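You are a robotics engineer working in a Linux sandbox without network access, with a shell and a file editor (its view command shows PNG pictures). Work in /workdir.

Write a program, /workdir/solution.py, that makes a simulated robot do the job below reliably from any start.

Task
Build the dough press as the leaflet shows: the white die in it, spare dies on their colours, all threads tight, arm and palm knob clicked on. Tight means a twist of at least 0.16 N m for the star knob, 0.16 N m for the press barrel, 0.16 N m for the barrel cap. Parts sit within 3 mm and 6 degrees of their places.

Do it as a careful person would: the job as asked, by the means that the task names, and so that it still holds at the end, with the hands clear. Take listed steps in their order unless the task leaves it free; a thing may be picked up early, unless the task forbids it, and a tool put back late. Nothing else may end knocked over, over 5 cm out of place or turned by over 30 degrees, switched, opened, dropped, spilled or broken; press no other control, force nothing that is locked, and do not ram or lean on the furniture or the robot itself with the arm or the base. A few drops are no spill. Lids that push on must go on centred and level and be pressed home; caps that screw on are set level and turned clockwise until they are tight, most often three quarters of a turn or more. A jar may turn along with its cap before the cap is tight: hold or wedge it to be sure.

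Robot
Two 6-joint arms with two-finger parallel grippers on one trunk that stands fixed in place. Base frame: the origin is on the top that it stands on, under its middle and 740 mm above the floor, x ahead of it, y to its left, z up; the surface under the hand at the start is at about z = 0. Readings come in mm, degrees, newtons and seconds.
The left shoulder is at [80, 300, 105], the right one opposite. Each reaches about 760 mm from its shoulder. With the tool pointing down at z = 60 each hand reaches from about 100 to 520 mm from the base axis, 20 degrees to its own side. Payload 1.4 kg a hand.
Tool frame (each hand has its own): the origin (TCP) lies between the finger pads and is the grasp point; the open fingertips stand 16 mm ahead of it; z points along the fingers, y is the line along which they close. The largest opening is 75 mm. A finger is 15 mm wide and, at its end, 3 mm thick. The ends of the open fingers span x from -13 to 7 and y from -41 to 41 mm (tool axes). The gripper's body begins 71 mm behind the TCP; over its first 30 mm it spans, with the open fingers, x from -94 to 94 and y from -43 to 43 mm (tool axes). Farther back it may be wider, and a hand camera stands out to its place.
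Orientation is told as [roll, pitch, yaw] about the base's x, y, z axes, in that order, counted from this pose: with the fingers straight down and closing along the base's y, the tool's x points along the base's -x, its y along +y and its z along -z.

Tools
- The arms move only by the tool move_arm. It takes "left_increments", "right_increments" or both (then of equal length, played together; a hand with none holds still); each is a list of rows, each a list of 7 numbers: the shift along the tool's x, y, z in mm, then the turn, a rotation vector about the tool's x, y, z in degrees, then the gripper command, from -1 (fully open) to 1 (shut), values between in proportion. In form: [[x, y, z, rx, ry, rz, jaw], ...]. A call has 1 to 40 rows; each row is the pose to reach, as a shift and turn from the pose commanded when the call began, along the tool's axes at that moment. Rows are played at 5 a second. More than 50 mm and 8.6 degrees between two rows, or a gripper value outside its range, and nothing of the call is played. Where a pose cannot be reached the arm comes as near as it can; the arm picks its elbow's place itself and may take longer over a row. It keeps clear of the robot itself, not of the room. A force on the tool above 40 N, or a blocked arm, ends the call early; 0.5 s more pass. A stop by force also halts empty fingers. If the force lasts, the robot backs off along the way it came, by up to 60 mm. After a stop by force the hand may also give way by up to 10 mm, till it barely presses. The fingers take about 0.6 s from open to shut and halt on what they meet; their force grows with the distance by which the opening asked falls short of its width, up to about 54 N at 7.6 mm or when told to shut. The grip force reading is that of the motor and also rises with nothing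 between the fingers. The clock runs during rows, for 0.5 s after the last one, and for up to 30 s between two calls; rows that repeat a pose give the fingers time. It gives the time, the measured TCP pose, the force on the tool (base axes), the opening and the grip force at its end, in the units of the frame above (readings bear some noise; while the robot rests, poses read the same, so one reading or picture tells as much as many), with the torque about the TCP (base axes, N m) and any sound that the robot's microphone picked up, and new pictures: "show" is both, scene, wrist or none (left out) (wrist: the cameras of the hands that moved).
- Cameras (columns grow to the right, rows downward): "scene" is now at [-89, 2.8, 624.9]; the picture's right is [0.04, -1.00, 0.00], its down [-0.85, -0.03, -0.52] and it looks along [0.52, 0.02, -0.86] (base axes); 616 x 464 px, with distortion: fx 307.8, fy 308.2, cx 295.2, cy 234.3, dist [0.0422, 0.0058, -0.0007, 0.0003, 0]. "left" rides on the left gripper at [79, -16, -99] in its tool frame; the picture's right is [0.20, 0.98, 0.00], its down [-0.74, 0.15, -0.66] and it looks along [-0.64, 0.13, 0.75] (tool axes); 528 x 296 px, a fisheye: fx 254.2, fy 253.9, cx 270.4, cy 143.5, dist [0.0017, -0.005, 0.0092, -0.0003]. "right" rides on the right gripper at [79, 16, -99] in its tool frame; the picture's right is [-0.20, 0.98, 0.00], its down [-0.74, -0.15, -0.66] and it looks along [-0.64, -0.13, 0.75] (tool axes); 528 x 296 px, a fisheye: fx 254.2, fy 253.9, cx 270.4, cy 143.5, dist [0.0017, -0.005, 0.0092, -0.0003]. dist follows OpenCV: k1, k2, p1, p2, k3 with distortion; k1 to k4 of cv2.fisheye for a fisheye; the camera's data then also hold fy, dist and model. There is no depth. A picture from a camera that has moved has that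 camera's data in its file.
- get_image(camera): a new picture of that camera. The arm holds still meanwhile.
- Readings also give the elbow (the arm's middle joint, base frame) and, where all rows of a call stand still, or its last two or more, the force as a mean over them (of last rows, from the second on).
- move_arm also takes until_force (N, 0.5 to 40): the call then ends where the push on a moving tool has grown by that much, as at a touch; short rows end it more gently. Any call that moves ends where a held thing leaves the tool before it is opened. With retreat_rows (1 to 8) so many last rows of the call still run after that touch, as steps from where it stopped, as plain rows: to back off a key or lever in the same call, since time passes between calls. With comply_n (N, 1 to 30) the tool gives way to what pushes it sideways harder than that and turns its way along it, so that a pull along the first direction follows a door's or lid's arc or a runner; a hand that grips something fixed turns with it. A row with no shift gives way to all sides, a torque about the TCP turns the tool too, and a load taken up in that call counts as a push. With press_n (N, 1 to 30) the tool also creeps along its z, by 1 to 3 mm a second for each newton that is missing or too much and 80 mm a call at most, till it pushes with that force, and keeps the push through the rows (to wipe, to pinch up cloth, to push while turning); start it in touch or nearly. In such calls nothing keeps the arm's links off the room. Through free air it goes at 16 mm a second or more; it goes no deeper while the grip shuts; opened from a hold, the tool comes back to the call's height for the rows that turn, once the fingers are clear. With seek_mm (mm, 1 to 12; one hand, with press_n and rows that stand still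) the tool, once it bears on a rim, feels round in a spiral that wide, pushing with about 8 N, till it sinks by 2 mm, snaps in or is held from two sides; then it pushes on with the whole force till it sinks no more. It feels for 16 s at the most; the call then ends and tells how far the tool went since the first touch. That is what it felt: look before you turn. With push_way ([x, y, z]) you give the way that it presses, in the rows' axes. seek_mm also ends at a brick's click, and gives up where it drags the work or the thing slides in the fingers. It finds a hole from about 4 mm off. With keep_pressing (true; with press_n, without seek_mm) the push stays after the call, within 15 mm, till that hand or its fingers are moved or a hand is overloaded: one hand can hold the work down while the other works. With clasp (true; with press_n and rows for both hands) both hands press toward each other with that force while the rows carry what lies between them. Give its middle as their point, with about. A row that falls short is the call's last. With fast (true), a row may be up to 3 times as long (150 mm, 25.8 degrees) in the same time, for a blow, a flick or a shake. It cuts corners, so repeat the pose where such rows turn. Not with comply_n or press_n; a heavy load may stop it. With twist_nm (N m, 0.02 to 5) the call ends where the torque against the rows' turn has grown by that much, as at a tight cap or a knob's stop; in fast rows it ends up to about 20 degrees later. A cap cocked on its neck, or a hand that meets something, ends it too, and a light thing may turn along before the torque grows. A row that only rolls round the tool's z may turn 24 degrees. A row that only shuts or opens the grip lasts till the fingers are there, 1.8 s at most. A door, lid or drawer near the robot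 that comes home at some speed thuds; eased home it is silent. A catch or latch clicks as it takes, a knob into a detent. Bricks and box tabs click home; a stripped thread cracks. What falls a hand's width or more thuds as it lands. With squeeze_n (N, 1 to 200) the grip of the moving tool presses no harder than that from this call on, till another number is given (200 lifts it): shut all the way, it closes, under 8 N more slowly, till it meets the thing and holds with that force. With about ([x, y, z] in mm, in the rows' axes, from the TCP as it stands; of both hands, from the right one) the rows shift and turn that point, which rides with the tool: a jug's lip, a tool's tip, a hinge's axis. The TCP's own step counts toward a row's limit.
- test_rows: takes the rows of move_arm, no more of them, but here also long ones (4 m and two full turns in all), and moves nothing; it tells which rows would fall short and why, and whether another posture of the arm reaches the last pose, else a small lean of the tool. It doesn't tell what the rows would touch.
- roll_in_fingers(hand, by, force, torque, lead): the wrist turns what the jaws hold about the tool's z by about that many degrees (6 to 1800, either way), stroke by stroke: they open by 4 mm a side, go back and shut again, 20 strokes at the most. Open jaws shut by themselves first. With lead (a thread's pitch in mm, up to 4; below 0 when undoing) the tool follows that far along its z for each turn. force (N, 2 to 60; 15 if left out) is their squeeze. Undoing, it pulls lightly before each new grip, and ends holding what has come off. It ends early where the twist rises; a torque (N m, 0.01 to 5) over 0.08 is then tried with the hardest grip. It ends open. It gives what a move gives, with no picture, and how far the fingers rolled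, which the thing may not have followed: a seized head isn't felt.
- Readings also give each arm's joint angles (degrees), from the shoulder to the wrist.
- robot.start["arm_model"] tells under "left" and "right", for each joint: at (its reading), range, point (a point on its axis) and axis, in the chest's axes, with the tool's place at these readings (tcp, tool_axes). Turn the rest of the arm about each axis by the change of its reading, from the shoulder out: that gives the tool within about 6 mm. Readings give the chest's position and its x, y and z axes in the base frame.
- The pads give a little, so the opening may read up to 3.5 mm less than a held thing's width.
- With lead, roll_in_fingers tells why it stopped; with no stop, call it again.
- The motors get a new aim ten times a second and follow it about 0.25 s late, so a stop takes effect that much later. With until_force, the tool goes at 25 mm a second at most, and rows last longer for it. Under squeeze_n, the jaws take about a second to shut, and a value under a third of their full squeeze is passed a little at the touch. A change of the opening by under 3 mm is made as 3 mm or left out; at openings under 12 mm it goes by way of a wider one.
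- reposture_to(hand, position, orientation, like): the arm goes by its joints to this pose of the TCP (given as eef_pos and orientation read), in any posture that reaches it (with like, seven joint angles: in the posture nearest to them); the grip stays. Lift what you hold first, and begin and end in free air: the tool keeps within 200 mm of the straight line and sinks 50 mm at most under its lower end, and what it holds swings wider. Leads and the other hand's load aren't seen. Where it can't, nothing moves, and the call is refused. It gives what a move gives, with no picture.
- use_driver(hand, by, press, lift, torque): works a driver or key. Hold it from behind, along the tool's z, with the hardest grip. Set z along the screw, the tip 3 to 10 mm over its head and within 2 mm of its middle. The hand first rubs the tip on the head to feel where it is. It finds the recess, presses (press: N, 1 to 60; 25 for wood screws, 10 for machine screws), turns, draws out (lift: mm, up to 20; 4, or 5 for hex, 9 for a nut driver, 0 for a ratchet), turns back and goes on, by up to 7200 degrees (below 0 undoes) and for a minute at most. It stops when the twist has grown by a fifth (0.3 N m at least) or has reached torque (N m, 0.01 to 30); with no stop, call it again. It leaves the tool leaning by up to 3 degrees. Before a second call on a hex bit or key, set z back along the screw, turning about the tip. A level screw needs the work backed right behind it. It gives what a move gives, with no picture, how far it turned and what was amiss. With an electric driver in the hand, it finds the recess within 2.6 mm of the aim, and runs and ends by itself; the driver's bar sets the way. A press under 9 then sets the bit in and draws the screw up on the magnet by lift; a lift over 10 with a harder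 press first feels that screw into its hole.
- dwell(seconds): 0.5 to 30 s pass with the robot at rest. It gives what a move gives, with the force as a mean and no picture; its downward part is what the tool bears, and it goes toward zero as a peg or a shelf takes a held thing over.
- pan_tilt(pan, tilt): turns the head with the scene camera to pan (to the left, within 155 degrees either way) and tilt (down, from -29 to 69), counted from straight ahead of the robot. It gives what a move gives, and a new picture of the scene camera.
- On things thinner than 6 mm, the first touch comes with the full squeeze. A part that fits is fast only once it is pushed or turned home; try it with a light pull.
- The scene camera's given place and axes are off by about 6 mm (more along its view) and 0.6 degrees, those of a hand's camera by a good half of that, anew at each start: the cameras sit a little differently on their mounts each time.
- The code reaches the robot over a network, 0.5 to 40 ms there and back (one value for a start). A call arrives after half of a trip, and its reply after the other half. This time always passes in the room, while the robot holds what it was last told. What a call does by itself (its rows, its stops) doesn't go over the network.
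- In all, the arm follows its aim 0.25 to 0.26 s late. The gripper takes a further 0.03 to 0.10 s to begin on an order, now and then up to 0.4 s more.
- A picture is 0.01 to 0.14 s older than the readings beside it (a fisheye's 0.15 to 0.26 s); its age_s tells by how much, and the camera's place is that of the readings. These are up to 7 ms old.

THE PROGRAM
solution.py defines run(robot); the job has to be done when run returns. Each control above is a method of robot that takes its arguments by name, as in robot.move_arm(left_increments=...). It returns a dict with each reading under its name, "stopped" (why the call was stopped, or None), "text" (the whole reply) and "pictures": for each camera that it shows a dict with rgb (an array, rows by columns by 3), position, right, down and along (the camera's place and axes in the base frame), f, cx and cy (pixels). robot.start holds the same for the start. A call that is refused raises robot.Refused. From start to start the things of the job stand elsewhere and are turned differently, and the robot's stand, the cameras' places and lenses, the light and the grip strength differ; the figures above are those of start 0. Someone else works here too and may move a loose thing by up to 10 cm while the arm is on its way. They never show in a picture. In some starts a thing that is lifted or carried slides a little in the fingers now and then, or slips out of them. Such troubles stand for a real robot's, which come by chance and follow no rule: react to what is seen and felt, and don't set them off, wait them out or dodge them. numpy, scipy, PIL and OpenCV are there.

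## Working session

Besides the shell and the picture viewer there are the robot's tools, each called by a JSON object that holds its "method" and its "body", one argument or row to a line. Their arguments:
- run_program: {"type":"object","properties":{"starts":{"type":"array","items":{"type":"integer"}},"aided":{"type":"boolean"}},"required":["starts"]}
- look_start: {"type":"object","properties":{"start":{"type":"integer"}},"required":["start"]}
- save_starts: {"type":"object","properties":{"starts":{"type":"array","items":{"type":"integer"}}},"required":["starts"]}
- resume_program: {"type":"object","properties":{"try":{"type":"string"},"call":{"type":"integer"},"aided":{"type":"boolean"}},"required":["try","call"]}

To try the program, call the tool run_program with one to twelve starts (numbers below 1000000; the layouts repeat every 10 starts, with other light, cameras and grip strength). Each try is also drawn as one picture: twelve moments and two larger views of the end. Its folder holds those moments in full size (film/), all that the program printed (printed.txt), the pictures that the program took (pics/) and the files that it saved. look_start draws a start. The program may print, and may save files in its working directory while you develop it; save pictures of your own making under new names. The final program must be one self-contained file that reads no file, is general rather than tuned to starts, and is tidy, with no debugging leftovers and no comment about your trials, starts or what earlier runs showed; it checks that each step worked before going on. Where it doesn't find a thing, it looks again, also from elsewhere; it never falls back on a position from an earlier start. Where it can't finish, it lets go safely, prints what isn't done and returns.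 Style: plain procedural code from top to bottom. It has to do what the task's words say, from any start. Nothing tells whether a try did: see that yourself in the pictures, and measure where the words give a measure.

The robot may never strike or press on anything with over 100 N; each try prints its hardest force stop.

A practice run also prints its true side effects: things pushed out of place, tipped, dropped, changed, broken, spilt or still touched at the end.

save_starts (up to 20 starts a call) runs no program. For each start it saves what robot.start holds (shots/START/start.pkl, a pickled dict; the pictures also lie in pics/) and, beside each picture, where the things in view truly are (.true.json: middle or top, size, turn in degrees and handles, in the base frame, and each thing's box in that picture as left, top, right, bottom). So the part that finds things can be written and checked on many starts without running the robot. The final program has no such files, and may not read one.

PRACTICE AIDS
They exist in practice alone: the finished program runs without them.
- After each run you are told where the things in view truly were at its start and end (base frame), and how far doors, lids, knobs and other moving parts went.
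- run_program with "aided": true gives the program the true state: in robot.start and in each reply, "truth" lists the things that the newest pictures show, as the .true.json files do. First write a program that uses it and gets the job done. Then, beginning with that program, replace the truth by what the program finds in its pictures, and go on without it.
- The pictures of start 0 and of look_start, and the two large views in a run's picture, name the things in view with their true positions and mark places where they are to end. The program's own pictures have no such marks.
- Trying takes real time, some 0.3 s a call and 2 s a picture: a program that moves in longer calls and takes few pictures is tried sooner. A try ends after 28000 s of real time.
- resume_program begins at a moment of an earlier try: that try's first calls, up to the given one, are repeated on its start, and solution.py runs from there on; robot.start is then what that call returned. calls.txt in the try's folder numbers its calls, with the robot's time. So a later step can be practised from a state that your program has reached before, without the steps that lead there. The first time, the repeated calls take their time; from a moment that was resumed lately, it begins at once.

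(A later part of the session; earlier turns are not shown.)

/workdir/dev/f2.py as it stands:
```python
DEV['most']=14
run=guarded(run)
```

```bash
cd /workdir; cat /tmp/reg.sh; nproc; ps aux | grep sim.py | head; awk -F'[][ ]' '$2>=345 && $2<=412' /tmp/dry421/log.txt | cut -c1-220 | head -120
```

```text
cd /workdir/dev
for s in $(seq $1 $2); do echo "== $s $(SOL=/tmp/devbuild.py OMP_NUM_THREADS=1 timeout 900 nice -n 19 python3 sim.py $s 2>&1 | grep -vE 'clicked on|is tight' | tr '\n' '|' | cut -c1-700)"; done
2
agent    15825  0.0  0.0   7696  3248 ?        S    00:19   0:00 timeout 900 nice -n 19 python3 sim.py 429
agent    15904  0.0  0.0   4320  2660 ?        S    00:20   0:00 grep sim.py
[345 437s]    move r 7 {'fast': False} [ 243.3 -206.    36.1] e [  6.  -6. 134.  52.  74.  49.] F [0.8, 0.5, -0.8] [0, 0, 0.05] op 52 
[345 437s] >> let_go barrel right . .
[346 437s]    move r 1 {'fast': False, 'squeeze_n': 200} [ 243.2 -203.    38. ] e [  6.  -6. 134.  52.  73.  49.] F [0.8, 0.5, -0.8] [0, 0, 0.05] op 73.0 
[347 440s]    move r 11 {'fast': False} [ 245.3 -223.8  102.3] e [  1. -10. 122.  69.  74.  44.] F [0.8, 0.5, -0.8] [0, 0, 0.05] op 73.0 
[347 440s] << let_go barrel right . . 
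[347 440s] << set_down barrel right . 
[347 440s] >> look_closely barrel
[347 440s] >> watch right . .
[348 442s]    move r 8 {'fast': True} [ 221.7 -206.4  132.7] e [ 22.  -8. 111.  79.  83.   7.] F [0.8, 0.5, -0.8] [0, 0, 0.05] op 75.0 
[348 442s] << watch right . . True
[349 442s] SCAN right camera {'barrel': array([ 267.9, -227. ,   50.5])}
[349 442s] << look_closely barrel False
[349 442s] >> plan barrel
[349 442s] >> body_cost right barrel .
[350 442s]   test ok
[350 442s] << body_cost right barrel . 0
[350 442s] << plan barrel ('right', 30, 53, None)
[350 442s] >> grasp barrel right .
[351 444s]    move r 8 {'fast': True} [ 232.8 -229.3  126.3] e [ 27. -37. 131.  58. 101.  20.] F [0.8, 0.5, -0.8] [0, 0, 0.05] op 75.0 
[352 444s] spot barrel right True m 0.90 n 50 s 0.0 d [ 0.1 -0.   0.2 -0.  -0.1  0. ] 
[353 446s]    move r 4 {'fast': False} [ 240.5 -230.4  116.3] e [ 26. -36. 133.  54. 101.  20.] F [0.8, 0.5, -0.8] [0, 0, 0.05] op 73.0 
[354 448s]    move r 9 {'fast': False} [ 264.7 -228.    73.2] e [ 23. -30. 140.  41.  99.  17.] F [0.8, 0.5, -0.8] [0, 0, 0.05] op 73.0 
[355 449s]    move r 4 {'fast': False} [ 267.1 -227.2   69.9] e [ 23. -29. 141.  39.  99.  16.] F [0.8, 0.5, -0.8] [0, 0, 0.05] op 73.0 
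[356 450s]    move r 1 {'fast': False, 'squeeze_n': 200} [ 266.8 -227.    69.9] e [ 23. -29. 141.  39.  99.  16.] F [0.8, 0.5, -0.8] [0, 0, 0.05] op 52 
[356 450s] << grasp barrel right . True
[357 451s]    move r 5 {'fast': False} [ 266.  -226.9   98.6] e [ 23. -30. 134.  47.  99.  16.] F [0.8, 0.5, -0.8] [0, 0, 0.05] op 52 
[357 451s] >> line_up barrel right
[358 455s]    move r 13 {'fast': True} [185.2  69.6 197.3] e [ 68.  12.  76.  65.  76. -26.] F [0.8, 0.5, -0.8] [0, 0, 0.05] op 52 
[358 455s] >> watch left . . right camera
[358 455s] TROUBLE ('barrel',) found no clear way for the left arm
[358 455s] >> withdraw left
[358 455s] << withdraw left 
[358 455s] >> withdraw right
[359 455s]    move r 1 {'fast': False} [188.2  68.3 197.2] e [ 68.  12.  76.  65.  76. -26.] F [0.8, 0.5, -0.8] [0, 0, 0.05] op 52 
[360 457s]    move r 5 {'fast': False} [187.1  68.8 207.3] e [ 68.  12.  73.  67.  76. -26.] F [0.8, 0.5, -0.8] [0, 0, 0.05] op 52 
[361 460s]    move r 15 {'fast': True} [ 352.4 -300.6  514.4] e [  0. -35.  95.  15.  90.  -0.] F [0.8, 0.5, -0.8] [0, 0, 0.05] op 52 
[361 460s] << withdraw right 
[361 460s] >> withdraw left
[361 460s] << withdraw left 
[361 460s] >> withdraw right
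[361 460s] << withdraw right 
[361 460s] >> survey
[362 461s]    pan_ r 0 {'pan': 25.0, 'tilt': 58.0} [ 352.8 -298.   514. ] e [  0. -35.  95.  15.  90.  -0.] F [0.8, 0.5, -0.8] [0, 0, 0.05] op 52 
[362 461s] spot stand scene True m 0.90 n 50 s 0.0 d [-0.  0. -0. -0.  0. -0.] 
[363 462s]    pan_ r 0 {'pan': 13.071772733811493, 'tilt': 57.0} [ 352.8 -298.   514. ] e [  0. -35.  95.  15.  90.  -0.] F [0.8, 0.5, -0.8] [0, 0, 0.05] op 52 
[363 462s] spot stand scene True m 0.90 n 50 s 0.0 d [-0.  0. -0. -0.  0. -0.] 
[363 462s] << survey 
[363 462s] >> fit_part barrel
[363 462s] SNAP barrel
[363 462s] >> line_up barrel right
[364 463s]    repo r 0  [ 352.6 -299.1  514.3] e [  0. -35.  95.  15.  90.  -0.] F [0.8, 0.5, -0.8] [0, 0, 0.05] op 52 
[365 467s]    move r 18 {'fast': True} [183.5  68.5 197.9] e [ 68.  11.  77.  65.  76. -26.] F [0.8, 0.5, -0.8] [0, 0, 0.05] op 52 
[365 467s] >> watch left . . right camera
[365 467s] TROUBLE ('barrel',) found no clear way for the left arm
[365 467s] >> withdraw left
[365 467s] << withdraw left 
[365 467s] >> withdraw right
[366 468s]    move r 1 {'fast': False} [186.5  67.2 197.9] e [ 68.  11.  77.  65.  76. -26.] F [0.8, 0.5, -0.8] [0, 0, 0.05] op 52 
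[367 470s]    move r 5 {'fast': False} [185.4  67.9 208. ] e [ 68.  12.  73.  67.  76. -26.] F [0.8, 0.5, -0.8] [0, 0, 0.05] op 52 
[368 473s]    move r 15 {'fast': True} [ 352.4 -300.6  514.5] e [  0. -35.  95.  15.  90.  -0.] F [0.8, 0.5, -0.8] [0, 0, 0.05] op 52 
[368 473s] << withdraw right 
[368 473s] >> withdraw left
[368 473s] << withdraw left 
[368 473s] >> withdraw right
[368 473s] << withdraw right 
[368 473s] >> survey
[369 474s]    pan_ r 0 {'pan': 25.0, 'tilt': 58.0} [ 352.8 -298.   514.1] e [  0. -35.  95.  15.  90.  -0.] F [0.8, 0.5, -0.8] [0, 0, 0.05] op 52 
[369 474s] spot stand scene True m 0.90 n 50 s 0.0 d [-0.  0. -0. -0.  0. -0.] 
[370 475s]    pan_ r 0 {'pan': 13.07156625321754, 'tilt': 57.0} [ 352.8 -298.   514.1] e [  0. -35.  95.  15.  90.  -0.] F [0.8, 0.5, -0.8] [0, 0, 0.05] op 52 
[370 475s] spot stand scene True m 0.90 n 50 s 0.0 d [-0.  0. -0. -0.  0. -0.] 
[370 475s] << survey 
[370 475s] >> fit_part barrel
[370 475s] SNAP barrel
[370 475s] >> line_up barrel right
[371 476s]    repo r 0  [ 352.6 -299.2  514.4] e [  0. -35.  95.  15.  90.  -0.] F [0.8, 0.5, -0.8] [0, 0, 0.05] op 52 
[372 480s]    move r 18 {'fast': False} [183.2  68.5 197.8] e [70.  9. 79. 61. 87. -6.] F [0.8, 0.5, -0.8] [0, 0, 0.05] op 52 
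[372 480s] >> watch left . . right camera
[372 480s] TROUBLE ('barrel',) found no clear way for the left arm
[372 480s] >> withdraw left
[372 480s] << withdraw left 
[372 480s] >> withdraw right
[373 481s]    move r 1 {'fast': False} [186.2  67.3 197.8] e [70.  9. 79. 61. 87. -6.] F [0.8, 0.5, -0.8] [0, 0, 0.05] op 52 
[374 482s]    move r 5 {'fast': False} [184.9  68.  208. ] e [70. 10. 76. 63. 87. -6.] F [0.8, 0.5, -0.8] [0, 0, 0.05] op 52 
[375 486s]    move r 15 {'fast': True} [ 352.4 -300.9  514.7] e [  0. -35.  95.  15.  90.  -0.] F [0.8, 0.5, -0.8] [0, 0, 0.05] op 52 
[375 486s] << withdraw right 
[375 486s] >> withdraw left
[375 486s] << withdraw left 
[375 486s] >> withdraw right
[375 486s] << withdraw right 
[375 486s] >> survey
[376 487s]    pan_ r 0 {'pan': 25.0, 'tilt': 58.0} [ 352.8 -298.3  514.3] e [  0. -35.  95.  15.  90.  -0.] F [0.8, 0.5, -0.8] [0, 0, 0.05] op 52 
[376 487s] spot stand scene True m 0.90 n 50 s 0.0 d [-0.  0. -0. -0.  0. -0.] 
[377 488s]    pan_ r 0 {'pan': 13.071338288481748, 'tilt': 57.0} [ 352.8 -298.3  514.3] e [  0. -35.  95.  15.  90.  -0.] F [0.8, 0.5, -0.8] [0, 0, 0.05] op 52 
[377 488s] spot stand scene True m 0.90 n 50 s 0.0 d [-0.  0. -0. -0.  0. -0.] 
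[377 488s] << survey 
[377 488s] >> calibrate left
[377 488s] >> watch left . . . 260
[377 488s] << watch left . . . 260 False
[377 488s] >> watch left . . . 260
[378 489s]    repo l 0  [353.1 298.9 513.5] e [  0. -35.  95.  15.  90.   0.] F [0.2, 0.8, -0.5] [0, 0, 0.05] op 66.0 
[379 493s]    move l 16 {'fast': True} [ 77.7  94.6 134.4] e [ 82. -20. 118.  74. 101.  77.] F [0.2, 0.8, -0.5] [0, 0, 0.05] op 75.0 
[379 493s] << watch left . . . 260 True
[380 493s] spot stand scene True m 0.90 n 50 s 0.0 d [-0.  0. -0. -0.  0. -0.] 
[381 493s] spot stand left  True m 0.90 n 50 s 0.0 d [0. 0. 0. 0. 0. 0.] 
[381 493s] spot left board left  True m 0.90 n 50 s 0.0 d [ 0.  -0.   0.1  0.   0.   0. ] 
[381 493s] >> watch left . . left camera 200
[382 495s]    move l 9 {'fast': True} [135.9 107.  192.5] e [ 31. -22. 119.  76.  53.  46.] F [0.2, 0.8, -0.5] [0, 0, 0.05] op 75.0 
[382 495s] << watch left . . left camera 200 True
[383 495s] spot stand scene True m 0.90 n 50 s 0.0 d [-0.  0. -0. -0.  0. -0.] 
[384 495s] spot stand left  True m 0.90 n 50 s 0.0 d [ 0.2  0.   0.1 -0.  -0.  -0. ] 
[384 495s] spot left board left  True m 0.90 n 50 s 0.0 d [ 0. -0.  0.  0. -0. -0.] 
[384 495s] << calibrate left 
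[384 495s] >> put_aside right
[384 495s] >> set_down barrel right .
[385 498s]    move l 11 {'fast': True} [353.7 301.9 512.5] e [ -0. -35.  95.  15.  90.  -0.] F [0.2, 0.8, -0.5] [0, 0, 0.05] op 75.0 
[386 499s]    repo r 0  [ 352.6 -299.4  514.6] e [  0. -35.  95.  15.  90.  -0.] F [0.8, 0.5, -0.8] [0, 0, 0.05] op 52 
[387 502s]    move r 16 {'fast': False} [ 344.1 -128.    96.3] e [ 31.  -4. 117.  36.  90.   1.] F [0.8, 0.5, -0.8] [0, 0, 0.05] op 52 
[388 502s] spot barrel right True m 0.90 n 50 s 0.0 d [-0. -0.  0. -0. -0.  0.] 
[388 502s]    agree 0.09
[388 502s] spot barrel right True m 0.90 n 50 s 0.0 d [-0. -0.  0. -0. -0.  0.] 
```

```bash
cd /workdir; awk -F'[][ ]' '$2>=494 && $2<=506' /tmp/dry400/log.txt | cut -c1-200 | head -70; echo; awk -F'[][ ]' '$2>=520 && $2<=536' /tmp/dry407/log.txt | cut -c1-200 | head -80
```

```text
[494 689s]    move r 11 {'fast': False} [214.2  56.8 277.7] e [67.  6. 68. 66. 89. -1.] F [1.0, 1.1, -0.8] [0, 0, 0.05] op 8.8 
[494 689s]       want [-0.  -0.  66.1] got [ 1.1 -0.3 64.8] tilt [-0.3  0.1] f [ 0.   0.  -0.3] lead [ 0.4 -1.   0.8 -1.3  0.7 -0.6]
[496 689s] spot stand right None  d [ 0.  0.  0.  0.  0. -0.] 
[496 689s] spot press arm right None  d [-0. -0.  0. -0.  0.  0.] 
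[496 689s] spot barrel right True m 0.90 n 50 s 0.0 d [-0.  0. -0.  0. -0.  0.] 
[496 689s] spot stand left  True m 0.90 n 50 s 0.0 d [-0. -0. -0. -0.  0. -0.] 
[496 689s] spot press arm left  True m 0.90 n 50 s 0.0 d [ 0.  0. -0.  0.  0. -0.] 
[496 689s] spot barrel left  True m 0.90 n 50 s 0.0 d [-0.  0.  0.  0.  0.  0.] 
[496 689s] spot plunger right True m 0.90 n 50 s 0.0 d [-0. -0. -0.  0. -0.  0.] 
[496 689s] spot plunger left  True m 0.90 n 50 s 0.0 d [ 0.  0.  0. -0.  0. -0.] 
[496 689s]    agree 0.08
[496 689s]    agree 0.21
[496 689s] spot plunger right True m 0.90 n 50 s 0.0 d [-0.  -0.  -0.1  0.  -0.  -0. ] 
[496 689s] spot plunger left  True m 0.90 n 50 s 0.0 d [ 0.1  0.   0.1 -0.   0.  -0. ] 
[496 689s]    agree 0.08
[496 689s]    agree 0.21
[496 689s] spot plunger right True m 0.90 n 50 s 0.0 d [-0.  -0.  -0.1  0.  -0.  -0. ] 
[496 689s] spot plunger left  True m 0.90 n 50 s 0.0 d [ 0.1  0.   0.1 -0.   0.  -0. ] 
[496 689s]    agree 0.09
[496 689s]    agree 0.22
[496 689s]   == STUDY plunger [ 1.1 -0.4 64.8] tilt [-0.3  0.1] sd [0.44, 0.45, 0.34] plunger c=None yaw None tilt None (call None)
[496 689s] << feel_in plunger right 310.0 70.6 2.5 
[497 692s]    move r 15 {'fast': False} [214.3  56.9 213.6] e [67. -0. 91. 48. 89. -1.] F [1.0, 1.1, -0.8] [0, 0, 0.05] op 8.8 
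[497 692s]       want [ 0.   0.  -1.5] got [-0.2  0.1  0. ] tilt [ 0.3 -0.1] f 0 lead [ 0.4 -0.8  0.5 -1.3  0.7 -0.6]
[497 692s] >> let_go plunger right barrel .
[498 693s]    move r 1 {'fast': False, 'squeeze_n': 200} [215.1  58.8 213.9] e [67. -0. 91. 48. 89. -1.] F [1.0, 1.1, -0.8] [0, 0, 0.05] op 66.0 
[499 695s]    move r 8 {'fast': False} [204.4  33.7 243.1] e [67. -3. 87. 56. 89. -1.] F [1.0, 1.1, -0.8] [0, 0, 0.05] op 66.0 
[499 695s] << let_go plunger right barrel . 
[499 695s] >> check_seat plunger right
[501 695s] spot stand right True m 0.90 n 50 s 0.2 d [-0.5  0.2  0.2  0.   0.1 -0. ] 
[501 695s] spot press arm right True m 0.90 n 50 s 0.0 d [-0.1 -0.   0.1  0.   0.   0. ] 
[501 695s] spot barrel right True m 0.90 n 50 s 0.1 d [-0.1  0.   0.1  0.  -0.   0. ] 
[501 695s] spot stand left  True m 0.90 n 50 s 0.0 d [-0. -0. -0. -0.  0. -0.] 
[501 695s] spot press arm left  True m 0.90 n 50 s 0.0 d [ 0.  0. -0.  0.  0. -0.] 
[501 695s] spot barrel left  True m 0.90 n 50 s 0.0 d [-0.  0.  0.  0.  0.  0.] 
[501 695s] spot plunger right True m 0.90 n 50 s 0.0 d [ 0.1  0.   0.   0.2 -0.3 -0. ] 
[501 695s] spot plunger left  True m 0.90 n 50 s 0.0 d [ 0.1  0.  -0.  -0.  -0.  -0. ] 
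[501 695s]    agree 0.12
[501 695s]    agree 0.05
[501 695s] spot plunger right True m 0.90 n 50 s 0.0 d [ 0.1  0.   0.   0.2 -0.3 -0. ] 
[501 695s] spot plunger left  True m 0.90 n 50 s 0.0 d [ 0.1  0.  -0.  -0.   0.  -0. ] 
[501 695s]    agree 0.12
[501 695s]    agree 0.05
[501 695s] spot plunger right True m 0.90 n 50 s 0.0 d [ 0.1  0.   0.   0.2 -0.3 -0. ] 
[501 695s] spot plunger left  True m 0.90 n 50 s 0.0 d [ 0.  0. -0. -0.  0. -0.] 
[501 695s]    agree 0.12
[501 695s]    agree 0.05
[501 695s]   == STUDY plunger [-0.  0.  0.] tilt [ 0. -0.] sd [0.42, 0.43, 0.36] plunger c=None yaw None tilt None (call None)
[501 695s] << check_seat plunger right 
[501 695s] << fit_part plunger 
[502 695s] spot stand scene True m 0.90 n 50 s 0.0 d [-0.  0.  0. -0.  0.  0.] 
[502 695s] >> fit_part barrel cap
[502 695s] SNAP barrel cap
[502 695s] >> plan barrel cap
[502 695s] >> body_cost right barrel cap .
[502 695s] TROUBLE ('barrel cap',) found no clear way for the left arm
[502 695s] >> withdraw left
[503 696s]    move l 1 {'fast': False} [116.9 104.5 227.3] e [106. -32. 113.  77. 143.  65.] F [-0.7, 0.4, 0.4] [0, 0, 0.05] op 75.0 
[504 697s]    move l 1 {'fast': False, 'squeeze_n': 200} [115.9 104.2 227.1] e [106. -32. 113.  77. 143.  65.] F [-0.7, 0.4, 0.4] [0, 0, 0.05] op 75.0 
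[505 699s]    move l 8 {'fast': False} [101.  112.9 238.6] e [113. -29. 108.  88. 145.  76.] F [-0.7, 0.4, 0.4] [0, 0, 0.05] op 75.0 
[506 702s]    move l 14 {'fast': True} [353.8 301.1 513. ] e [  0. -35.  95.  15.  90.   0.] F [-0.7, 0.4, 0.4] [0, 0, 0.05] op 75.0 
[506 702s] << withdraw left 
[506 702s] >> withdraw right

[520 646s]    move r 11 {'fast': False} [220.4  49.4 278. ] e [65.  5. 69. 66. 87. -4.] F [-1.0, -0.5, 0.7] [0, 0, 0.05] op 8.8 
[520 646s]       want [-0.  -0.  66.1] got [ 1.2 -0.2 64.8] tilt [-0.3  0.2] f [ 0.   0.  -0.3] lead [ 0.4 -1.   0.8 -1.3 -0.7  0.6]
[522 646s] spot stand right None  d [-0. -0.  0. -0.  0. -0.] 
[522 646s] spot press arm right None  d [ 0.  0.  0.  0.  0. -0.] 
[522 646s] spot barrel right True m 0.90 n 50 s 0.0 d [-0.  0.  0.  0.  0.  0.] 
[522 646s] spot stand left  True m 0.90 n 50 s 0.0 d [-0. -0. -0. -0.  0. -0.] 
[522 646s] spot press arm left  True m 0.90 n 50 s 0.0 d [ 0. -0. -0.  0.  0. -0.] 
[522 646s] spot barrel left  True m 0.90 n 50 s 0.0 d [-0.  0.  0.  0.  0.  0.] 
[522 646s] spot plunger right True m 0.90 n 50 s 0.0 d [ 0. -0. -0.  0.  0.  0.] 
[522 646s] spot plunger left  True m 0.90 n 50 s 0.0 d [-0.  0. -0. -0. -0. -0.] 
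[522 646s]    agree 0.07
[522 646s]    agree 0.11
[522 646s] spot plunger right True m 0.90 n 50 s 0.0 d [-0. -0. -0.  0.  0. -0.] 
[522 646s] spot plunger left  True m 0.90 n 50 s 0.0 d [-0.  0.  0. -0. -0.  0.] 
[522 646s]    agree 0.07
[522 646s]    agree 0.11
[522 646s] spot plunger right True m 0.90 n 50 s 0.0 d [-0. -0. -0.  0.  0. -0.] 
[522 646s] spot plunger left  True m 0.90 n 50 s 0.0 d [-0.  0.  0. -0. -0.  0.] 
[522 646s]    agree 0.07
[522 646s]    agree 0.11
[522 646s]   == STUDY plunger [ 1.2 -0.3 64.8] tilt [-0.3  0.2] sd [0.48, 0.44, 0.34] plunger c=None yaw None tilt None (call None)
[522 646s] << feel_in plunger right 240.0 70.6 2.5 
[523 650s]    move r 15 {'fast': False} [220.2  49.9 213.6] e [65. -1. 91. 48. 87. -4.] F [-1.0, -0.5, 0.7] [0, 0, 0.05] op 8.8 
[523 650s]       want [ 0.   0.  -1.5] got [-0.3  0.2  0.1] tilt [ 0.3 -0.2] f 0 lead [ 0.4 -0.8  0.6 -1.3 -0.7  0.6]
[523 650s] >> let_go plunger right barrel .
[524 651s]    move r 1 {'fast': False, 'squeeze_n': 200} [221.1  51.7 214.4] e [65. -1. 91. 48. 87. -4.] F [-1.0, -0.5, 0.7] [0, 0, 0.05] op 66.0 
[525 653s]    move r 8 {'fast': False} [211.4  26.2 243.3] e [64. -4. 88. 56. 87. -4.] F [-1.0, -0.5, 0.7] [0, 0, 0.05] op 66.0 
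[525 653s] << let_go plunger right barrel . 
[525 653s] >> check_seat plunger right
[527 653s] spot stand right True m 0.90 n 50 s 0.2 d [-0.4  0.2  0.2  0.   0.1 -0. ] 
[527 653s] spot press arm right True m 0.90 n 50 s 0.0 d [-0.   0.   0.1  0.   0.   0. ] 
[527 653s] spot barrel right True m 0.90 n 50 s 0.0 d [-0.   0.   0.1  0.  -0.   0. ] 
[527 653s] spot stand left  True m 0.90 n 50 s 0.0 d [-0. -0. -0. -0.  0. -0.] 
[527 653s] spot press arm left  True m 0.90 n 50 s 0.0 d [ 0. -0. -0.  0.  0. -0.] 
[527 653s] spot barrel left  True m 0.90 n 50 s 0.0 d [-0.  0.  0.  0.  0.  0.] 
[527 653s] spot plunger right True m 0.90 n 50 s 0.0 d [-0.   0.2 -0.   0.3 -0.  -0. ] 
[527 653s] spot plunger left  True m 0.90 n 50 s 0.0 d [ 0.   0.1 -0.   0.  -0.  -0. ] 
[527 653s]    agree 0.05
[527 653s]    agree 0.09
[527 653s] spot plunger right True m 0.90 n 50 s 0.0 d [-0.   0.3 -0.   0.4 -0.  -0. ] 
[527 653s] spot plunger left  True m 0.90 n 50 s 0.0 d [ 0.  0. -0. -0. -0. -0.] 
[527 653s]    agree 0.05
[527 653s]    agree 0.08
[527 653s] spot plunger right True m 0.90 n 50 s 0.0 d [-0.   0.3 -0.   0.4 -0.  -0. ] 
[527 653s] spot plunger left  True m 0.90 n 50 s 0.0 d [ 0.  0. -0. -0. -0. -0.] 
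[527 653s]    agree 0.05
[527 653s]    agree 0.08
[527 653s]   == STUDY plunger [-0.  0.  0.] tilt [ 0. -0.] sd [0.44, 0.4, 0.36] plunger c=None yaw None tilt None (call None)
[527 653s] << check_seat plunger right 
[527 653s] << fit_part plunger 
[528 653s] spot stand scene True m 0.90 n 50 s 0.0 d [-0.  0. -0. -0.  0. -0.] 
[528 653s] >> fit_part barrel cap
[528 653s] SNAP barrel cap
[528 653s] >> plan barrel cap
[528 653s] >> body_cost right barrel cap .
[528 653s] TROUBLE ('barrel cap',) found no clear way for the left arm
[528 653s] >> withdraw left
[529 653s]    move l 1 {'fast': False} [123.   96.5 227.4] e [103. -32. 113.  73. 142.  60.] F [0.6, -0.6, -0.4] [0, 0, 0.05] op 75.0 
[530 654s]    move l 1 {'fast': False, 'squeeze_n': 200} [122.1  96.4 227.2] e [103. -32. 113.  73. 142.  60.] F [0.6, -0.6, -0.4] [0, 0, 0.05] op 75.0 
[531 656s]    move l 9 {'fast': False} [101.4 108.6 243.3] e [112. -28. 107.  87. 145.  75.] F [0.6, -0.6, -0.4] [0, 0, 0.05] op 75.0 
[531 656s] TROUBLE ('left',) found no clear way for the left arm
[531 656s] >> withdraw right
[532 657s]    move r 1 {'fast': False} [209.2  27.5 242.5] e [64. -4. 88. 56. 87. -4.] F [-1.0, -0.5, 0.7] [0, 0, 0.05] op 66.0 
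[533 658s]    move r 1 {'fast': False, 'squeeze_n': 200} [209.8  27.  242.8] e [64. -4. 88. 56. 87. -4.] F [-1.0, -0.5, 0.7] [0, 0, 0.05] op 75.0 
[534 660s]    move r 11 {'fast': True} [ 352.8 -301.2  515.1] e [  0. -35.  95.  15.  90.  -0.] F [-1.0, -0.5, 0.7] [0, 0, 0.05] op 75.0 
[534 660s] << withdraw right 
[534 660s] >> withdraw left
[535 661s]    move l 1 {'fast': False} [102.1 109.2 242.7] e [112. -28. 107.  87. 145.  75.] F [0.6, -0.6, -0.4] [0, 0, 0.05] op 75.0 
[536 662s]    move l 1 {'fast': False, 'squeeze_n': 200} [101.8 108.9 243. ] e [112. -28. 107.  87. 145.  75.] F [0.6, -0.6, -0.4] [0, 0, 0.05] op 75.0 
```

```bash
cd /workdir; cat src/60_plan.py; awk -F'[][ ]' '$2>=610' /tmp/dry427/log.txt | cut -c1-200 | head -80
```

```text
# ---------------------------------------------------------------- choosing grips
# A grip is the tool's pose in the part's frame. Round parts may be taken from any side and set down in any turn.

def grips(heights, depth, tilts, width, headings=(0,), x=0.0, seating=0.0):
    """Grips whose pads meet the part at these heights, so far ahead of the TCP, with the tool tilted about its closing line."""
    return [{'pose': shift(x, 0, height) @ turn('z', heading) @ turn('y', -tilt) @ DOWN @ shift(z=-depth), 'depth': depth,
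             'width': width, 'cost': (tilt / 25) ** 2, 'seating': seating}
            for height, tilt, heading in itertools.product(heights, tilts, headings)]


BARRED = 1000.0
ARM_RING = 90.0
MILD = (-40, -30, -20, -10, 0, 10, 20, 30, 40)
STEEP = MILD + (-75, -62, -50, 50, 62, 75)
ACROSS_AXIS = (-88, -75, -68, -62, -55, 55, 62, 68, 75, 88)
FROM_BELOW = (-135, -120, -105, 105, 120, 135)
GRIPS = {**dict.fromkeys([*POCKETS, 'white die'], grips([9], 12.5, MILD, 46) + grips([10], 11.5, MILD, 46, seating=2)),
         'cleaning pin': grips([48], 5, STEEP, 13) + grips([48], 13, ACROSS_AXIS, 13, seating=2)
         + grips([40], 13, FROM_BELOW, 13, seating=BARRED),
         'drip cup': grips([22], 5, STEEP, 52),
         'press arm': grips([8], 11.5, MILD, 31.6, (0, 180))
         + grips([8], 11.5, MILD[::2], 66, np.add.outer((0, 180), (-50, -25, 0, 25, 50)).ravel(), ARM_RING, BARRED),
         'star knob': grips([14], 9.5, STEEP, 36),
         'barrel': grips([45, 60], 2, STEEP + (88,), 53) + grips([35], 2, FROM_BELOW, 53, seating=BARRED),
         'plunger': grips([88], 4, STEEP, 9.8) + grips([68], 4, (-10, -5, 0, 5, 10), 9.8, seating=BARRED)
         + grips([88], 11, ACROSS_AXIS, 9.8, seating=2) + grips([5], 6, FROM_BELOW, 46, seating=BARRED),
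         'barrel cap': grips([10, 12], 10, STEEP, 60), 'palm knob': grips([23.5], 8, STEEP, 40)}

# Each part: what it goes on, its place there, the rims on its way (their height above that place, and how far the part
# must sink past them to count as in), and how it is made fast.
STEPS = {**{name: ('stand', shift(x, POCKET_ROW, POCKET_FLOOR), [(4, 1.3)], 'laid') for name, x in POCKETS.items()},
         'cleaning pin': ('stand', shift(*PIN_BLOCK, 17.5), [(20.5, 2.5)], 'laid'),
         'drip cup': ('stand', shift(*PRESS_AXIS, POCKET_FLOOR), [(4, 1.8)], 'laid'),
         'press arm': ('stand', shift(*POST, 95), [(25, 2.5), (10.3, 2.5)], 'clicked'),
         'star knob': ('stand', shift(*POST, 107), [(13, 2)], 'screwed'),
         'white die': ('press arm', shift(ARM_RING, 0, 14.8), [(4.9, 1.5)], 'laid'),
         'barrel': ('press arm', shift(ARM_RING, 0, 12.4), [(14.4, 2.5), (7.3, 0.8)], 'screwed'),
         'plunger': ('barrel', shift(z=14.4), [(70.6, 2.5)], 'laid'),
         'barrel cap': ('barrel', shift(z=73), [(45, 2.5), (12, 2)], 'screwed'),
         'palm knob': ('plunger', shift(z=101), [(14, 2)], 'clicked')}


def column(name, key):
    return np.array([grip[key] for grip in GRIPS[name]])


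def turns_of(name, step):
    """The turns about its axis that make no difference to a part."""
    return np.zeros(1) if name == 'press arm' else np.arange(0, 360.0, step)


def hover(name):
    """The height over its seat at which a part is clear of all rims; the cap's hole lies deep in its skirt."""
    return STEPS[name][2][0][0] + (26 if name == 'barrel cap' else 14)


def wide(name):
    return min(75, column(name, 'width').max() + 20)


def backed_off(name, grip):
    """The grip drawn back along the fingers till their tips are clear of the part; the plunger's rod may stay between them."""
    points = apply(inv(grip), SHAPES[name]['edges'][::5, :3])
    ahead = np.where(abs(points[..., 0] + 10) < 45, points[..., 2], np.inf).min(-1)
    return grip @ shift(z=np.maximum(ahead - TIP - 16, -40 if name == 'plunger' else -np.inf))


def whim(shape):
    """Random costs that grow with each failed try or sighting, so that the next one is made differently."""
    failures = JOB['tries'] + min(2, sum(map(len, JOB['not at'].values())))
    return np.random.default_rng(failures).uniform(0, 3 * failures, shape)


def strain_of(hand, poses, opening, *skip):
    """What it costs to pass through tool poses, the first of them at the work; rows are choices.

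    A hand that holds its part already may go a little nearer to the limits.
    """
    q = joints_for(hand, poses)
    spare, leeway = slack(hand, q).min(-1), 4 if load_of(hand) else 2
    costs = np.full(spare.shape, BARRED)
    able = spare > -leeway
    if able.any():
        q, spare = q[able], spare[able]
        gap = room(hand, q, opening, skip=skip, finger_worth=5, others=[PARKED]).min(-1)
        costs[able] = (BARRED * (gap < 4 - 3 * leeway) + (np.maximum(22 - gap, 0) / 7) ** 2
                       + (np.maximum(10 - spare, 0) / 5) ** 2 + 6 * np.maximum(-spare, 0)
                       + (q[:, 0, 5] / 90) ** 2 + ((q[:, 0, 4] - 90) / 45) ** 2 + (np.maximum(60 - q[:, 0, 2], 0) / 25) ** 2)
    return costs


def handling_costs(hand, name, pose, grip, rise, sunk=0.0):
    """The cost of taking or leaving a part at these poses with these grips."""
    at = shift(z=sunk) @ pose @ grip
    away = shift(z=sunk) @ pose @ backed_off(name, grip)
    return strain_of(hand, np.stack([at, (at + away) / 2, away, shift(z=rise) @ at], -3), wide(name), name)


def cloth_risk(name, tool):
    """How much nearer than 16 mm the napkin is to the fingertips or to what lies between them."""
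    tips = np.array([(x, y * wide(name) / 2, TIP) for x in (-6, 6) for y in (-1, -0.7, 0, 0.7, 1)])
    return np.maximum(16 - napkin_gap(apply(tool, tips)).min(-1), 0)


def taking_costs(hand, name, pose):
    """For each grip and each side of the part."""
    grip = turn('z', turns_of(name, 15)) @ column(name, 'pose')[:, None]
    return handling_costs(hand, name, pose, grip, 30) + column(name, 'cost')[:, None] + cloth_risk(name, pose @ grip)


def seat_of(name):
    parent, seat = STEPS[name][:2]
    return where(parent) @ seat


def seating_costs(hand, name, grip):
    """For each of these grips and each turn of the part on its seat.

    An arm is less steady when it reaches far, and a thread needs room to be turned clockwise.
    """
    fastening = STEPS[name][3]
    seats = seat_of(name) @ turn('z', turns_of(name, 10))
    costs = handling_costs(hand, name, seats, grip[:, None], hover(name), 2.5 if fastening == 'laid' else 0.5)
    costs += (max(norm(seats[0, :2, 3] - (60, 300 * SIDE[hand])) - 400, 0) / 30) ** 2
    if fastening == 'screwed':
        turning = strain_of(hand, (seats @ grip[:, None])[:, :, None], wide(name), name)
        stroke = np.cumprod([np.roll(turning, k, 1) < 12 for k in range(1, 10)], 0).sum(0)
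        costs = costs + 0.5 * (9 - stroke) + BARRED * (stroke < 4)
    return costs


def free_places(name, lying=False):
    """Level places where a part can stand or lie for a while, the roomiest first."""
    x, y = np.mgrid[40:570:6.0, -350:510:6.0]
    height, edge = support(x, y)
    points = np.stack([x, y, height + 6], -1)
    gaps = np.min([clearance(points, [name]), distance(TRUNK['solids'], points) - 30, napkin_gap(points) - 20,
                   norm(points - middle_of('holder'), axis=-1) - 22, np.where(edge < 7, 0, FAR)], 0)
    middles = np.mgrid[15:len(x) - 15:2, 15:len(x.T) - 15:2].reshape(2, -1)
    places, rests = [], resting_poses(name, lying)[::2]
    for rest in rests[(lean(rests) > 80) == lying]:
        footprint = apply(rest, edge_points(SHAPES[name], shift(100, 0, -3000) @ rest))[:, :2]
        least = gaps[tuple(middles[:, :, None] + np.unique(np.round(footprint / 6).astype(int), axis=0).T[:, None])].min(1)
        merit = np.where(least > 16, least - 0.05 * abs(y[tuple(middles)] - where('stand')[1, 3] + 100), -BARRED)
        for _ in range(4 if lying else 14):
            if merit.max() > -BARRED:
                i, j = middles[:, merit.argmax()]
                merit[norm(middles.T - (i, j), axis=1) < 9] = -BARRED
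                places.append(shift(x[i, j], y[i, j], height[i, j]) @ rest)
    return places


def body_cost(hand, name, grip):
    """What it costs if the robot would stop short of a grip, or of places 4 or 9 mm beside it, to keep clear of itself."""
    park(other_hand(hand))
    arm, at = JOB[hand], where(name) @ grip
    beside = shift(*np.r_[dots(4, 0, count=4), dots(9, 0, count=4)].T) @ at
    q = joints_for(hand, np.array([where(name) @ backed_off(name, grip), at, shift(z=30) @ at, *beside]))
    q = q - bend_terms(hand, q[1], 0) @ arm['bends']
    poses = forward(hand, np.r_[np.linspace(arm['command'], PARKED, 10)[:-1], np.linspace(PARKED, q[0], 14)[:-1], q])
    rows = np.c_[untwist(inv(poses[0]) @ poses[1:]), np.full(len(poses) - 1, 1 - wide(name) / 37.5)]
    barred = re.search(r"row (\d+): the arm would meet the robot's body", act('test_rows', **{hand + '_increments': rows.tolist()})['text'])
    return (12, 40, BARRED)[min(2, (len(rows) - int(barred[1])) // 4)] if barred else 0


def plan(name):
    """The hand and grip with which to take a part, and the place to set it down if it has to be taken anew (else None)."""
    pose, sides = where(name), turns_of(name, 15)
    taking = {hand: taking_costs(hand, name, pose) + whim((len(GRIPS[name]), 1)) + whim(len(sides)) for hand in SIDE}
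    seating = {hand: seating_costs(hand, name, column(name, 'pose')).min(1) + column(name, 'cost') + column(name, 'seating')
               for hand in SIDE}
    choices = [(taking[hand] + seating[hand][:, None], hand, None) for hand in SIDE]
    for lying, fair in [(False, 10)] * (name != 'cleaning pin') + [(True, BARRED)]:
        for place in free_places(name, lying) if min(costs.min() for costs, _, _ in choices) > fair else []:
            there = {hand: taking_costs(hand, name, place).min(1) for hand in SIDE}
            onward = min((there[hand] + seating[hand]).min() for hand in SIDE)
            detour = 8 + 0.005 * norm((place - pose)[:2, 3])
            choices += [(taking[hand] + there[hand][:, None] + onward + detour, hand, place) for hand in SIDE]
    tested = set()
    while len(tested) < 60:
        costs, hand, place = min(choices, key=lambda choice: choice[0].min())
        if costs.min() >= BARRED:
            break
        style, side = np.unravel_index(costs.argmin(), costs.shape)
        grip = {**GRIPS[name][style], 'pose': turn('z', sides[side]) @ GRIPS[name][style]['pose']}
        extra = 0 if (hand, style, side) in tested else body_cost(hand, name, grip['pose'])
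        if not extra:
            return hand, grip, place
        tested.add((hand, style, side))
        for costs, other, _ in choices:
            costs[style, side] += extra * (other == hand)
    JOB['fallen'].add(name)
    dismiss(name)
    raise RuntimeError('found no grip for the %s' % name)


[610 825s] spot stand right None  d [ 0. -0.  0.  0.  0. -0.] 
[610 825s] spot press arm right None  d [ 0.  0.  0.  0. -0.  0.] 
[610 825s] spot barrel right True m 0.90 n 50 s 0.1 d [-0.1  0.1  0.1  0.   0.  -0. ] 
[610 825s] spot plunger right True m 0.90 n 50 s 0.0 d [ 0.  0.  0.  0. -0. -0.] 
[610 825s] spot stand left  None  d [-0. -0.  0. -0.  0.  0.] 
[610 825s] spot press arm left  None  d [ 0.  0.  0. -0. -0.  0.] 
[610 825s] spot barrel left  True m 0.90 n 50 s 0.0 d [ 0. -0.  0. -0. -0. -0.] 
[610 825s] spot plunger left  True m 0.90 n 50 s 0.0 d [-0. -0.  0.  0.  0. -0.] 
[610 825s] spot palm knob right True m 0.90 n 50 s 0.0 d [-0.  0. -0. -0. -0. -0.] 
[610 825s] spot palm knob left  True m 0.90 n 50 s 0.0 d [-0.  0. -0.  0.  0. -0.] 
[610 825s]    agree 0.13
[610 825s]    agree 0.16
[610 825s] spot palm knob right True m 0.90 n 50 s 0.0 d [-0.  0. -0. -0. -0.  0.] 
[610 825s] spot palm knob left  True m 0.90 n 50 s 0.0 d [ 0. -0. -0.  0.  0. -0.] 
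[610 825s]    agree 0.13
[610 825s]    agree 0.16
[610 825s] spot palm knob right True m 0.90 n 50 s 0.0 d [-0.  0. -0. -0. -0.  0.] 
[610 825s] spot palm knob left  True m 0.90 n 50 s 0.0 d [ 0. -0. -0.  0.  0. -0.] 
[610 825s]    agree 0.13
[610 825s]    agree 0.16
[610 825s]   == STUDY palm knob [-0.8 -0.4  8. ] tilt [0.4 0.1] sd [0.42, 0.44, 0.3] palm knob c=None yaw None tilt None (call None)
[610 825s] << feel_in palm knob right 70.0 14 2 
[611 826s]    move r 5 {'fast': False} [243.3  74.5 257.3] e [65. 10. 69. 60. 92.  3.] F [-1.0, -0.5, 0.7] [0, 0, 0.05] op 39 
[611 826s]       want [-0.  0.  3.] got [ 0.8 -0.   4.4] tilt [-0.3 -0.1] f 0 lead [ 0.4 -0.9  0.9 -0.9  0.7  0.6]
[612 828s]    move r 3 {'fast': False} [244.6  77.6 254.9] e [65. 17. 58. 70. 92.  3.] F [-1.0, -0.5, 0.7] [0, 0, 0.05] op 39 heard: snap
[612 828s]       want [ 0.8 -0.   3.9] got [1.2 0.2 1.8] tilt [5.3 1.2] f [ 0  0 -5] lead [ 0.4 -7.1 14.1 -7.8  0.6  0.6]
[613 828s]    move r 1 {'fast': False} [244.2  76.7 253. ] e [65. 17. 58. 70. 92.  3.] F [-1.0, -0.5, 0.7] [0, 0, 0.05] op 39 
[613 828s] >> let_go palm knob right plunger .
[614 829s]    move r 1 {'fast': False, 'squeeze_n': 200} [243.4  77.  253.1] e [65. 17. 58. 70. 92.  3.] F [-1.0, -0.5, 0.7] [0, 0, 0.05] op 60.0 
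[615 831s]    move r 9 {'fast': False} [231.1  56.4 288.7] e [65. 17. 48. 80. 92.  3.] F [-1.0, -0.5, 0.7] [0, 0, 0.05] op 60.0 
[615 831s] << let_go palm knob right plunger . 
[615 831s] >> check_seat palm knob right
[617 831s] spot stand right None  d [ 0.  0.  0. -0.  0. -0.] 
[617 831s] spot press arm right None  d [ 0. -0.  0.  0. -0. -0.] 
[617 831s] spot barrel right True m 0.90 n 50 s 0.0 d [-0.   0.1  0.   0.   0.   0. ] 
[617 831s] spot plunger right True m 0.90 n 50 s 0.0 d [-0. -0.  0.  0. -0. -0.] 
[617 831s] spot stand left  None  d [ 0.  0.  0. -0.  0. -0.] 
[617 831s] spot press arm left  None  d [ 0.  0.  0.  0. -0.  0.] 
[617 831s] spot barrel left  True m 0.90 n 50 s 0.0 d [ 0. -0.  0. -0. -0. -0.] 
[617 831s] spot plunger left  True m 0.90 n 50 s 0.0 d [-0.  0.  0.  0.  0. -0.] 
[617 831s] spot palm knob right True m 0.90 n 50 s 6.8 d [-0.7 -0.4  0.  -4.4 -3.   0. ] 
[617 831s] spot palm knob left  True m 0.90 n 50 s 0.5 d [ 0.  -0.  -0.  -0.3 -0.2  0. ] 
[617 831s]    agree 0.08
[617 831s]    agree 0.11
[617 831s] spot palm knob right True m 0.90 n 50 s 1.0 d [-0.7 -0.4  0.  -4.8 -3.2  0. ] 
[617 831s] spot palm knob left  True m 0.90 n 50 s 0.0 d [ 0. -0. -0. -0. -0.  0.] 
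[617 831s]    agree 0.08
[617 831s]    agree 0.12
[617 831s] spot palm knob right True m 0.90 n 50 s 0.2 d [-0.7 -0.5  0.  -4.9 -3.3 -0. ] 
[617 831s] spot palm knob left  True m 0.90 n 50 s 0.0 d [ 0. -0. -0. -0. -0.  0.] 
[617 831s]    agree 0.08
[617 831s]    agree 0.12
[617 831s]   == STUDY palm knob [0.  0.1 0. ] tilt [0.3 0.1] sd [0.49, 0.51, 0.36] palm knob c=None yaw None tilt None (call None)
[617 831s] << check_seat palm knob right 
[617 831s] << fit_part palm knob 
[618 831s] spot stand scene True m 0.90 n 50 s 0.0 d [ 0.  0. -0. -0. -0. -0.] 
[618 831s] TROUBLE ('left',) found no clear way for the left arm
[619 834s]    move r 11 {'fast': True} [ 352.9 -300.4  514.5] e [  0. -35.  95.  15.  90.   0.] F [-1.0, -0.5, 0.7] [0, 0, 0.05] op 60.0 
[619 834s] real 105 s, sim 834 s, cpu 105 s
```

```bash
cd /workdir; grep -n "find_way\|travel(\|park(" src/*.py dev/f2.py dev/sim.py dev/hooks*.py 2>/dev/null | cut -c1-170; cat dev/ed.py; cat dev/build.py
```

```text
src/45_look.py:108:    travel(hand, q[best[np.argmin(costs[best] + 12 * np.array(hidden))]], 3)
src/50_room.py:88:def find_way(hand, goal):
src/55_motion.py:96:def travel(hand, goal, rest=2):
src/55_motion.py:97:    steer(hand, paced(hand, find_way(hand, goal), 46 if load_of(hand) else 56), rest)
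src/55_motion.py:142:def park(hand):
src/55_motion.py:144:        travel(hand, PARKED, 0)
src/60_plan.py:155:    park(other_hand(hand))
src/65_seek.py:48:        park(hand)
src/65_seek.py:62:    park(other_hand(hand))
src/65_seek.py:89:    park(other_hand(hand))
src/65_seek.py:91:    travel(hand, joints_for(hand, above))
src/65_seek.py:107:    park(other_hand(hand))
src/65_seek.py:131:            park(other_hand(hand))
src/70_handle.py:16:    park(other_hand(hand))
src/70_handle.py:22:        travel(hand, joints_for(hand, where(name) @ ready), 3)
src/70_handle.py:92:    park(other_hand(hand))
src/70_handle.py:96:    travel(hand, joints_for(hand, aim(name, shift(z=25) @ place)), 3)
src/70_handle.py:187:    travel(hand, joints_for(hand, over_seat(name, heading, hover(name))), 3)
src/70_handle.py:250:    park(other_hand(hand))
src/80_run.py:86:    park(hand)
def sub(p,a,b,n=1):
    p='/workdir/src/'+p;s=open(p).read();assert s.count(a)>=1,(p,a);assert n==0 or s.count(a)==n,(p,a,s.count(a));open(p,'w').write(s.replace(a,b))
"""build.py final | build.py exp.py [snapshot.pkl]"""
import glob,sys,base64,zlib,pickle
s=''.join(open(f).read() for f in sorted(glob.glob('/workdir/src/*.py'))).rstrip()+'\n'
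if sys.argv[1]!='final':
    s+=open('/workdir/dev/hooks.py').read()
    if len(sys.argv)>2:
        b=base64.b64encode(zlib.compress(open(sys.argv[2],'rb').read())).decode()
        s+=f"import base64,zlib\ndef restore(robot):\n    JOB.update(pickle.loads(zlib.decompress(base64.b64decode('{b}'))),robot=robot,reading=robot.start);DEV['n']={int(sys.argv[2][-7:-4])}\n"
    s+=open(sys.argv[1]).read()
open('/workdir/solution.py','w').write(s);compile(s,'solution.py','exec');print(len(s.split('\n')),'lines')
```

```bash
cd /workdir; cat src/65_seek.py; cat dev/f2.py; grep -n "wrap\|for f in\|globals" dev/hooks.py | head -20
```

```text
# ---------------------------------------------------------------- keeping track of the table

def find_anew(names, picture):
    """Looks for things afresh; those that the picture does not show are taken to be where they were."""
    before = {name: (thing['pose'], JOB['cov'][thing['rows'], thing['rows']].copy(), thing['on'])
              for name, thing in JOB['things'].items() if name in names}
    last = dict(JOB['last'])
    for name in names:
        lose(name)
    scan(picture, names)
    JOB['last'] = last
    for name in names:
        if lost(name) or name in JOB['done'] and norm(offset(name)[:2]) < 12:
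            believe(name, *before[name])
        elif name in JOB['done']:
            JOB['done'].remove(name)


def follow_stand(picture):
    if spot('stand', picture, (0, NUDGED)) is False:
        find_anew(['stand'], picture)


def review(picture):
    """Follows the loose things that are no longer where they were."""
    follow_stand(picture)
    movable = [name for name in known_things() if loose(name) or name in (*FIXTURES[1:], *POCKETS) and not holder_of(name)]
    fits = {name: match(name, picture, spread(1.5, 1.5)) for name in movable}
    find_anew([name for name, seen in fits.items() if seen and seen['amount'] > 25 and seen['match'] < 0.55], picture)


def turn_head(pan, tilt):
    return take_in('scene', act('pan_tilt', pan=float(pan), tilt=float(tilt))['pictures']['scene'])


def look_over(picture):
    """Finds all that is lost in a picture of the head camera."""
    review(picture)
    scan(picture, ['stand'])
    if not lost('stand'):
        scan(picture, FIXTURES)
        scan(picture, STEPS)


def survey():
    """Raises the arms and looks over the whole table; the head ends facing the stand."""
    for hand in SIDE:
        park(hand)
    picture = turn_head(25, 58)
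    look_over(picture)
    chart_walls(picture)
    chart_napkin(picture)
    if any(map(lost, SHAPES)):
        look_over(turn_head(-22, 60))
    if lost('stand'):
        raise RuntimeError('the stand is not to be seen')
    look_over(turn_head(angle(*(middle_of('stand') - where('head')[:3, 3])[1::-1]) - 8, 57))


def calibrate(hand):
    """Learns an arm's errors by looking at the stand from two places; the head camera tells if that was moved meanwhile."""
    park(other_hand(hand))
    for along, near in ((-100, 260), (70, 200)):
        for point in apply(where('stand'), np.array([(way * along * SIDE[hand], 0, PLATE_TOP) for way in (1, 0, -1)])):
            if watch(hand, point, ['stand'], hand + ' camera' if near < 250 else None, near):
                break
        follow_stand(look('scene'))
        picture = look(hand)
        if not spot('stand', picture):
            forget_bends(hand, 1)
            raise RuntimeError('the %s hand does not see the stand where it was' % hand)
        spot(hand + ' board', picture, least=0.6)


def fold_napkin(near):
    """Pinches the napkin's edge next to a place, if a hand gets there, and lays it back towards the napkin's middle."""
    cloth = JOB['napkin']
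    edge = cloth[norm(cloth - near, axis=1).argmin()]
    way = np.r_[unit(cloth.mean(0) - edge), 0]
    inward, headings, tilts = (a.ravel() for a in np.meshgrid((35, 45, 55), np.arange(0, 360, 15), np.arange(0, 61, 10)))
    tips = shift(*edge, 1.5 + 5 * np.sin(np.radians(tilts))) @ shift(*np.outer(way, inward))
    pinch = tips @ turn('z', headings) @ turn('y', -tilts) @ DOWN @ shift(z=-TIP)
    stops = shift(*(np.outer((0, 0, 60, 60, 60), way) + np.outer((0, 60, 55, 30, 95), (0, 0, 1))).T) @ pinch[:, None]
    hand = 'left' if edge[1] > 0 else 'right'
    costs = strain_of(hand, stops, 44) + (tilts / 30) ** 2 + ((inward - 40) / 12) ** 2 + whim(len(tilts))
    if costs.min() >= BARRED:
        return
    pinch, above, carried, laid, clear = stops[costs.argmin()]
    park(other_hand(hand))
    JOB[hand]['opening'] = 44.0
    travel(hand, joints_for(hand, above))
    glide(hand, pinch, 8, force=(0, 0, -1))
    if set_jaws(hand, 0, 20) < 20:
        glide(hand, above, rest=0)
        glide(hand, carried, rest=0)
        glide(hand, laid)
        above = clear
    set_jaws(hand, 55)
    glide(hand, above, rest=0)
    JOB['napkin'] = NOWHERE[None, :2, 3]
    survey()


def look_closely(name):
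    """Has a hand's camera find out how a part lies; tells whether the napkin lies on it."""
    hand = 'left' if middle_of(name)[1] > 0 else 'right'
    park(other_hand(hand))
    if not watch(hand, middle_of(name), [name], near=220):
        return False
    picture = look(hand)
    if napkin_gap(middle_of(name)) < 70:
        spot(name, picture)
        chart_napkin(picture)
        if napkin_share(name, picture) > 0.17:
            return True
    find_anew([name], picture)
    return False


def seek(name):
    """Finds a lost part: with the head camera, then with the hands' cameras, and at last under the napkin."""
    if lost(name):
        survey()
    if lost(name) and not fallen(name) and (name in JOB['last'] or name in JOB['not at'] or JOB['tries']):
        JOB['fallen'].add(name)
        survey()
    for aside in ((170, -110), (170, 110), (-90, 140), (-90, -140)):
        point = np.r_[np.clip(expected(name) + aside, TABLE[0] + 100, JOB['walls'] - 130), 10]
        hand = 'left' if point[1] > 0 else 'right'
        if lost(name):
            park(other_hand(hand))
        if lost(name) and watch(hand, point, [], near=270):
            picture = look(hand)
            spot('stand', picture, (0, NUDGED))
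            scan(picture, [name])
    if lost(name) and JOB['not at'].pop(name, None) and JOB['tries'] % 2:
        survey()
    for _ in range(3):
        if lost(name) and napkin_gap(expected(name)) < 280:
            fold_napkin(expected(name))
    if lost(name):
        raise RuntimeError('the %s is not to be found' % name)


DEV['most']=14
run=guarded(run)
35:        for f in p['fits']:
90:    f=globals()[name]
95:    globals()[name]=g
101:    was=[n for n in names if lost(n)];_scan(picture,names);picture['fits']=[f for f in picture.get('fits',[]) if f['match']>.5]
```

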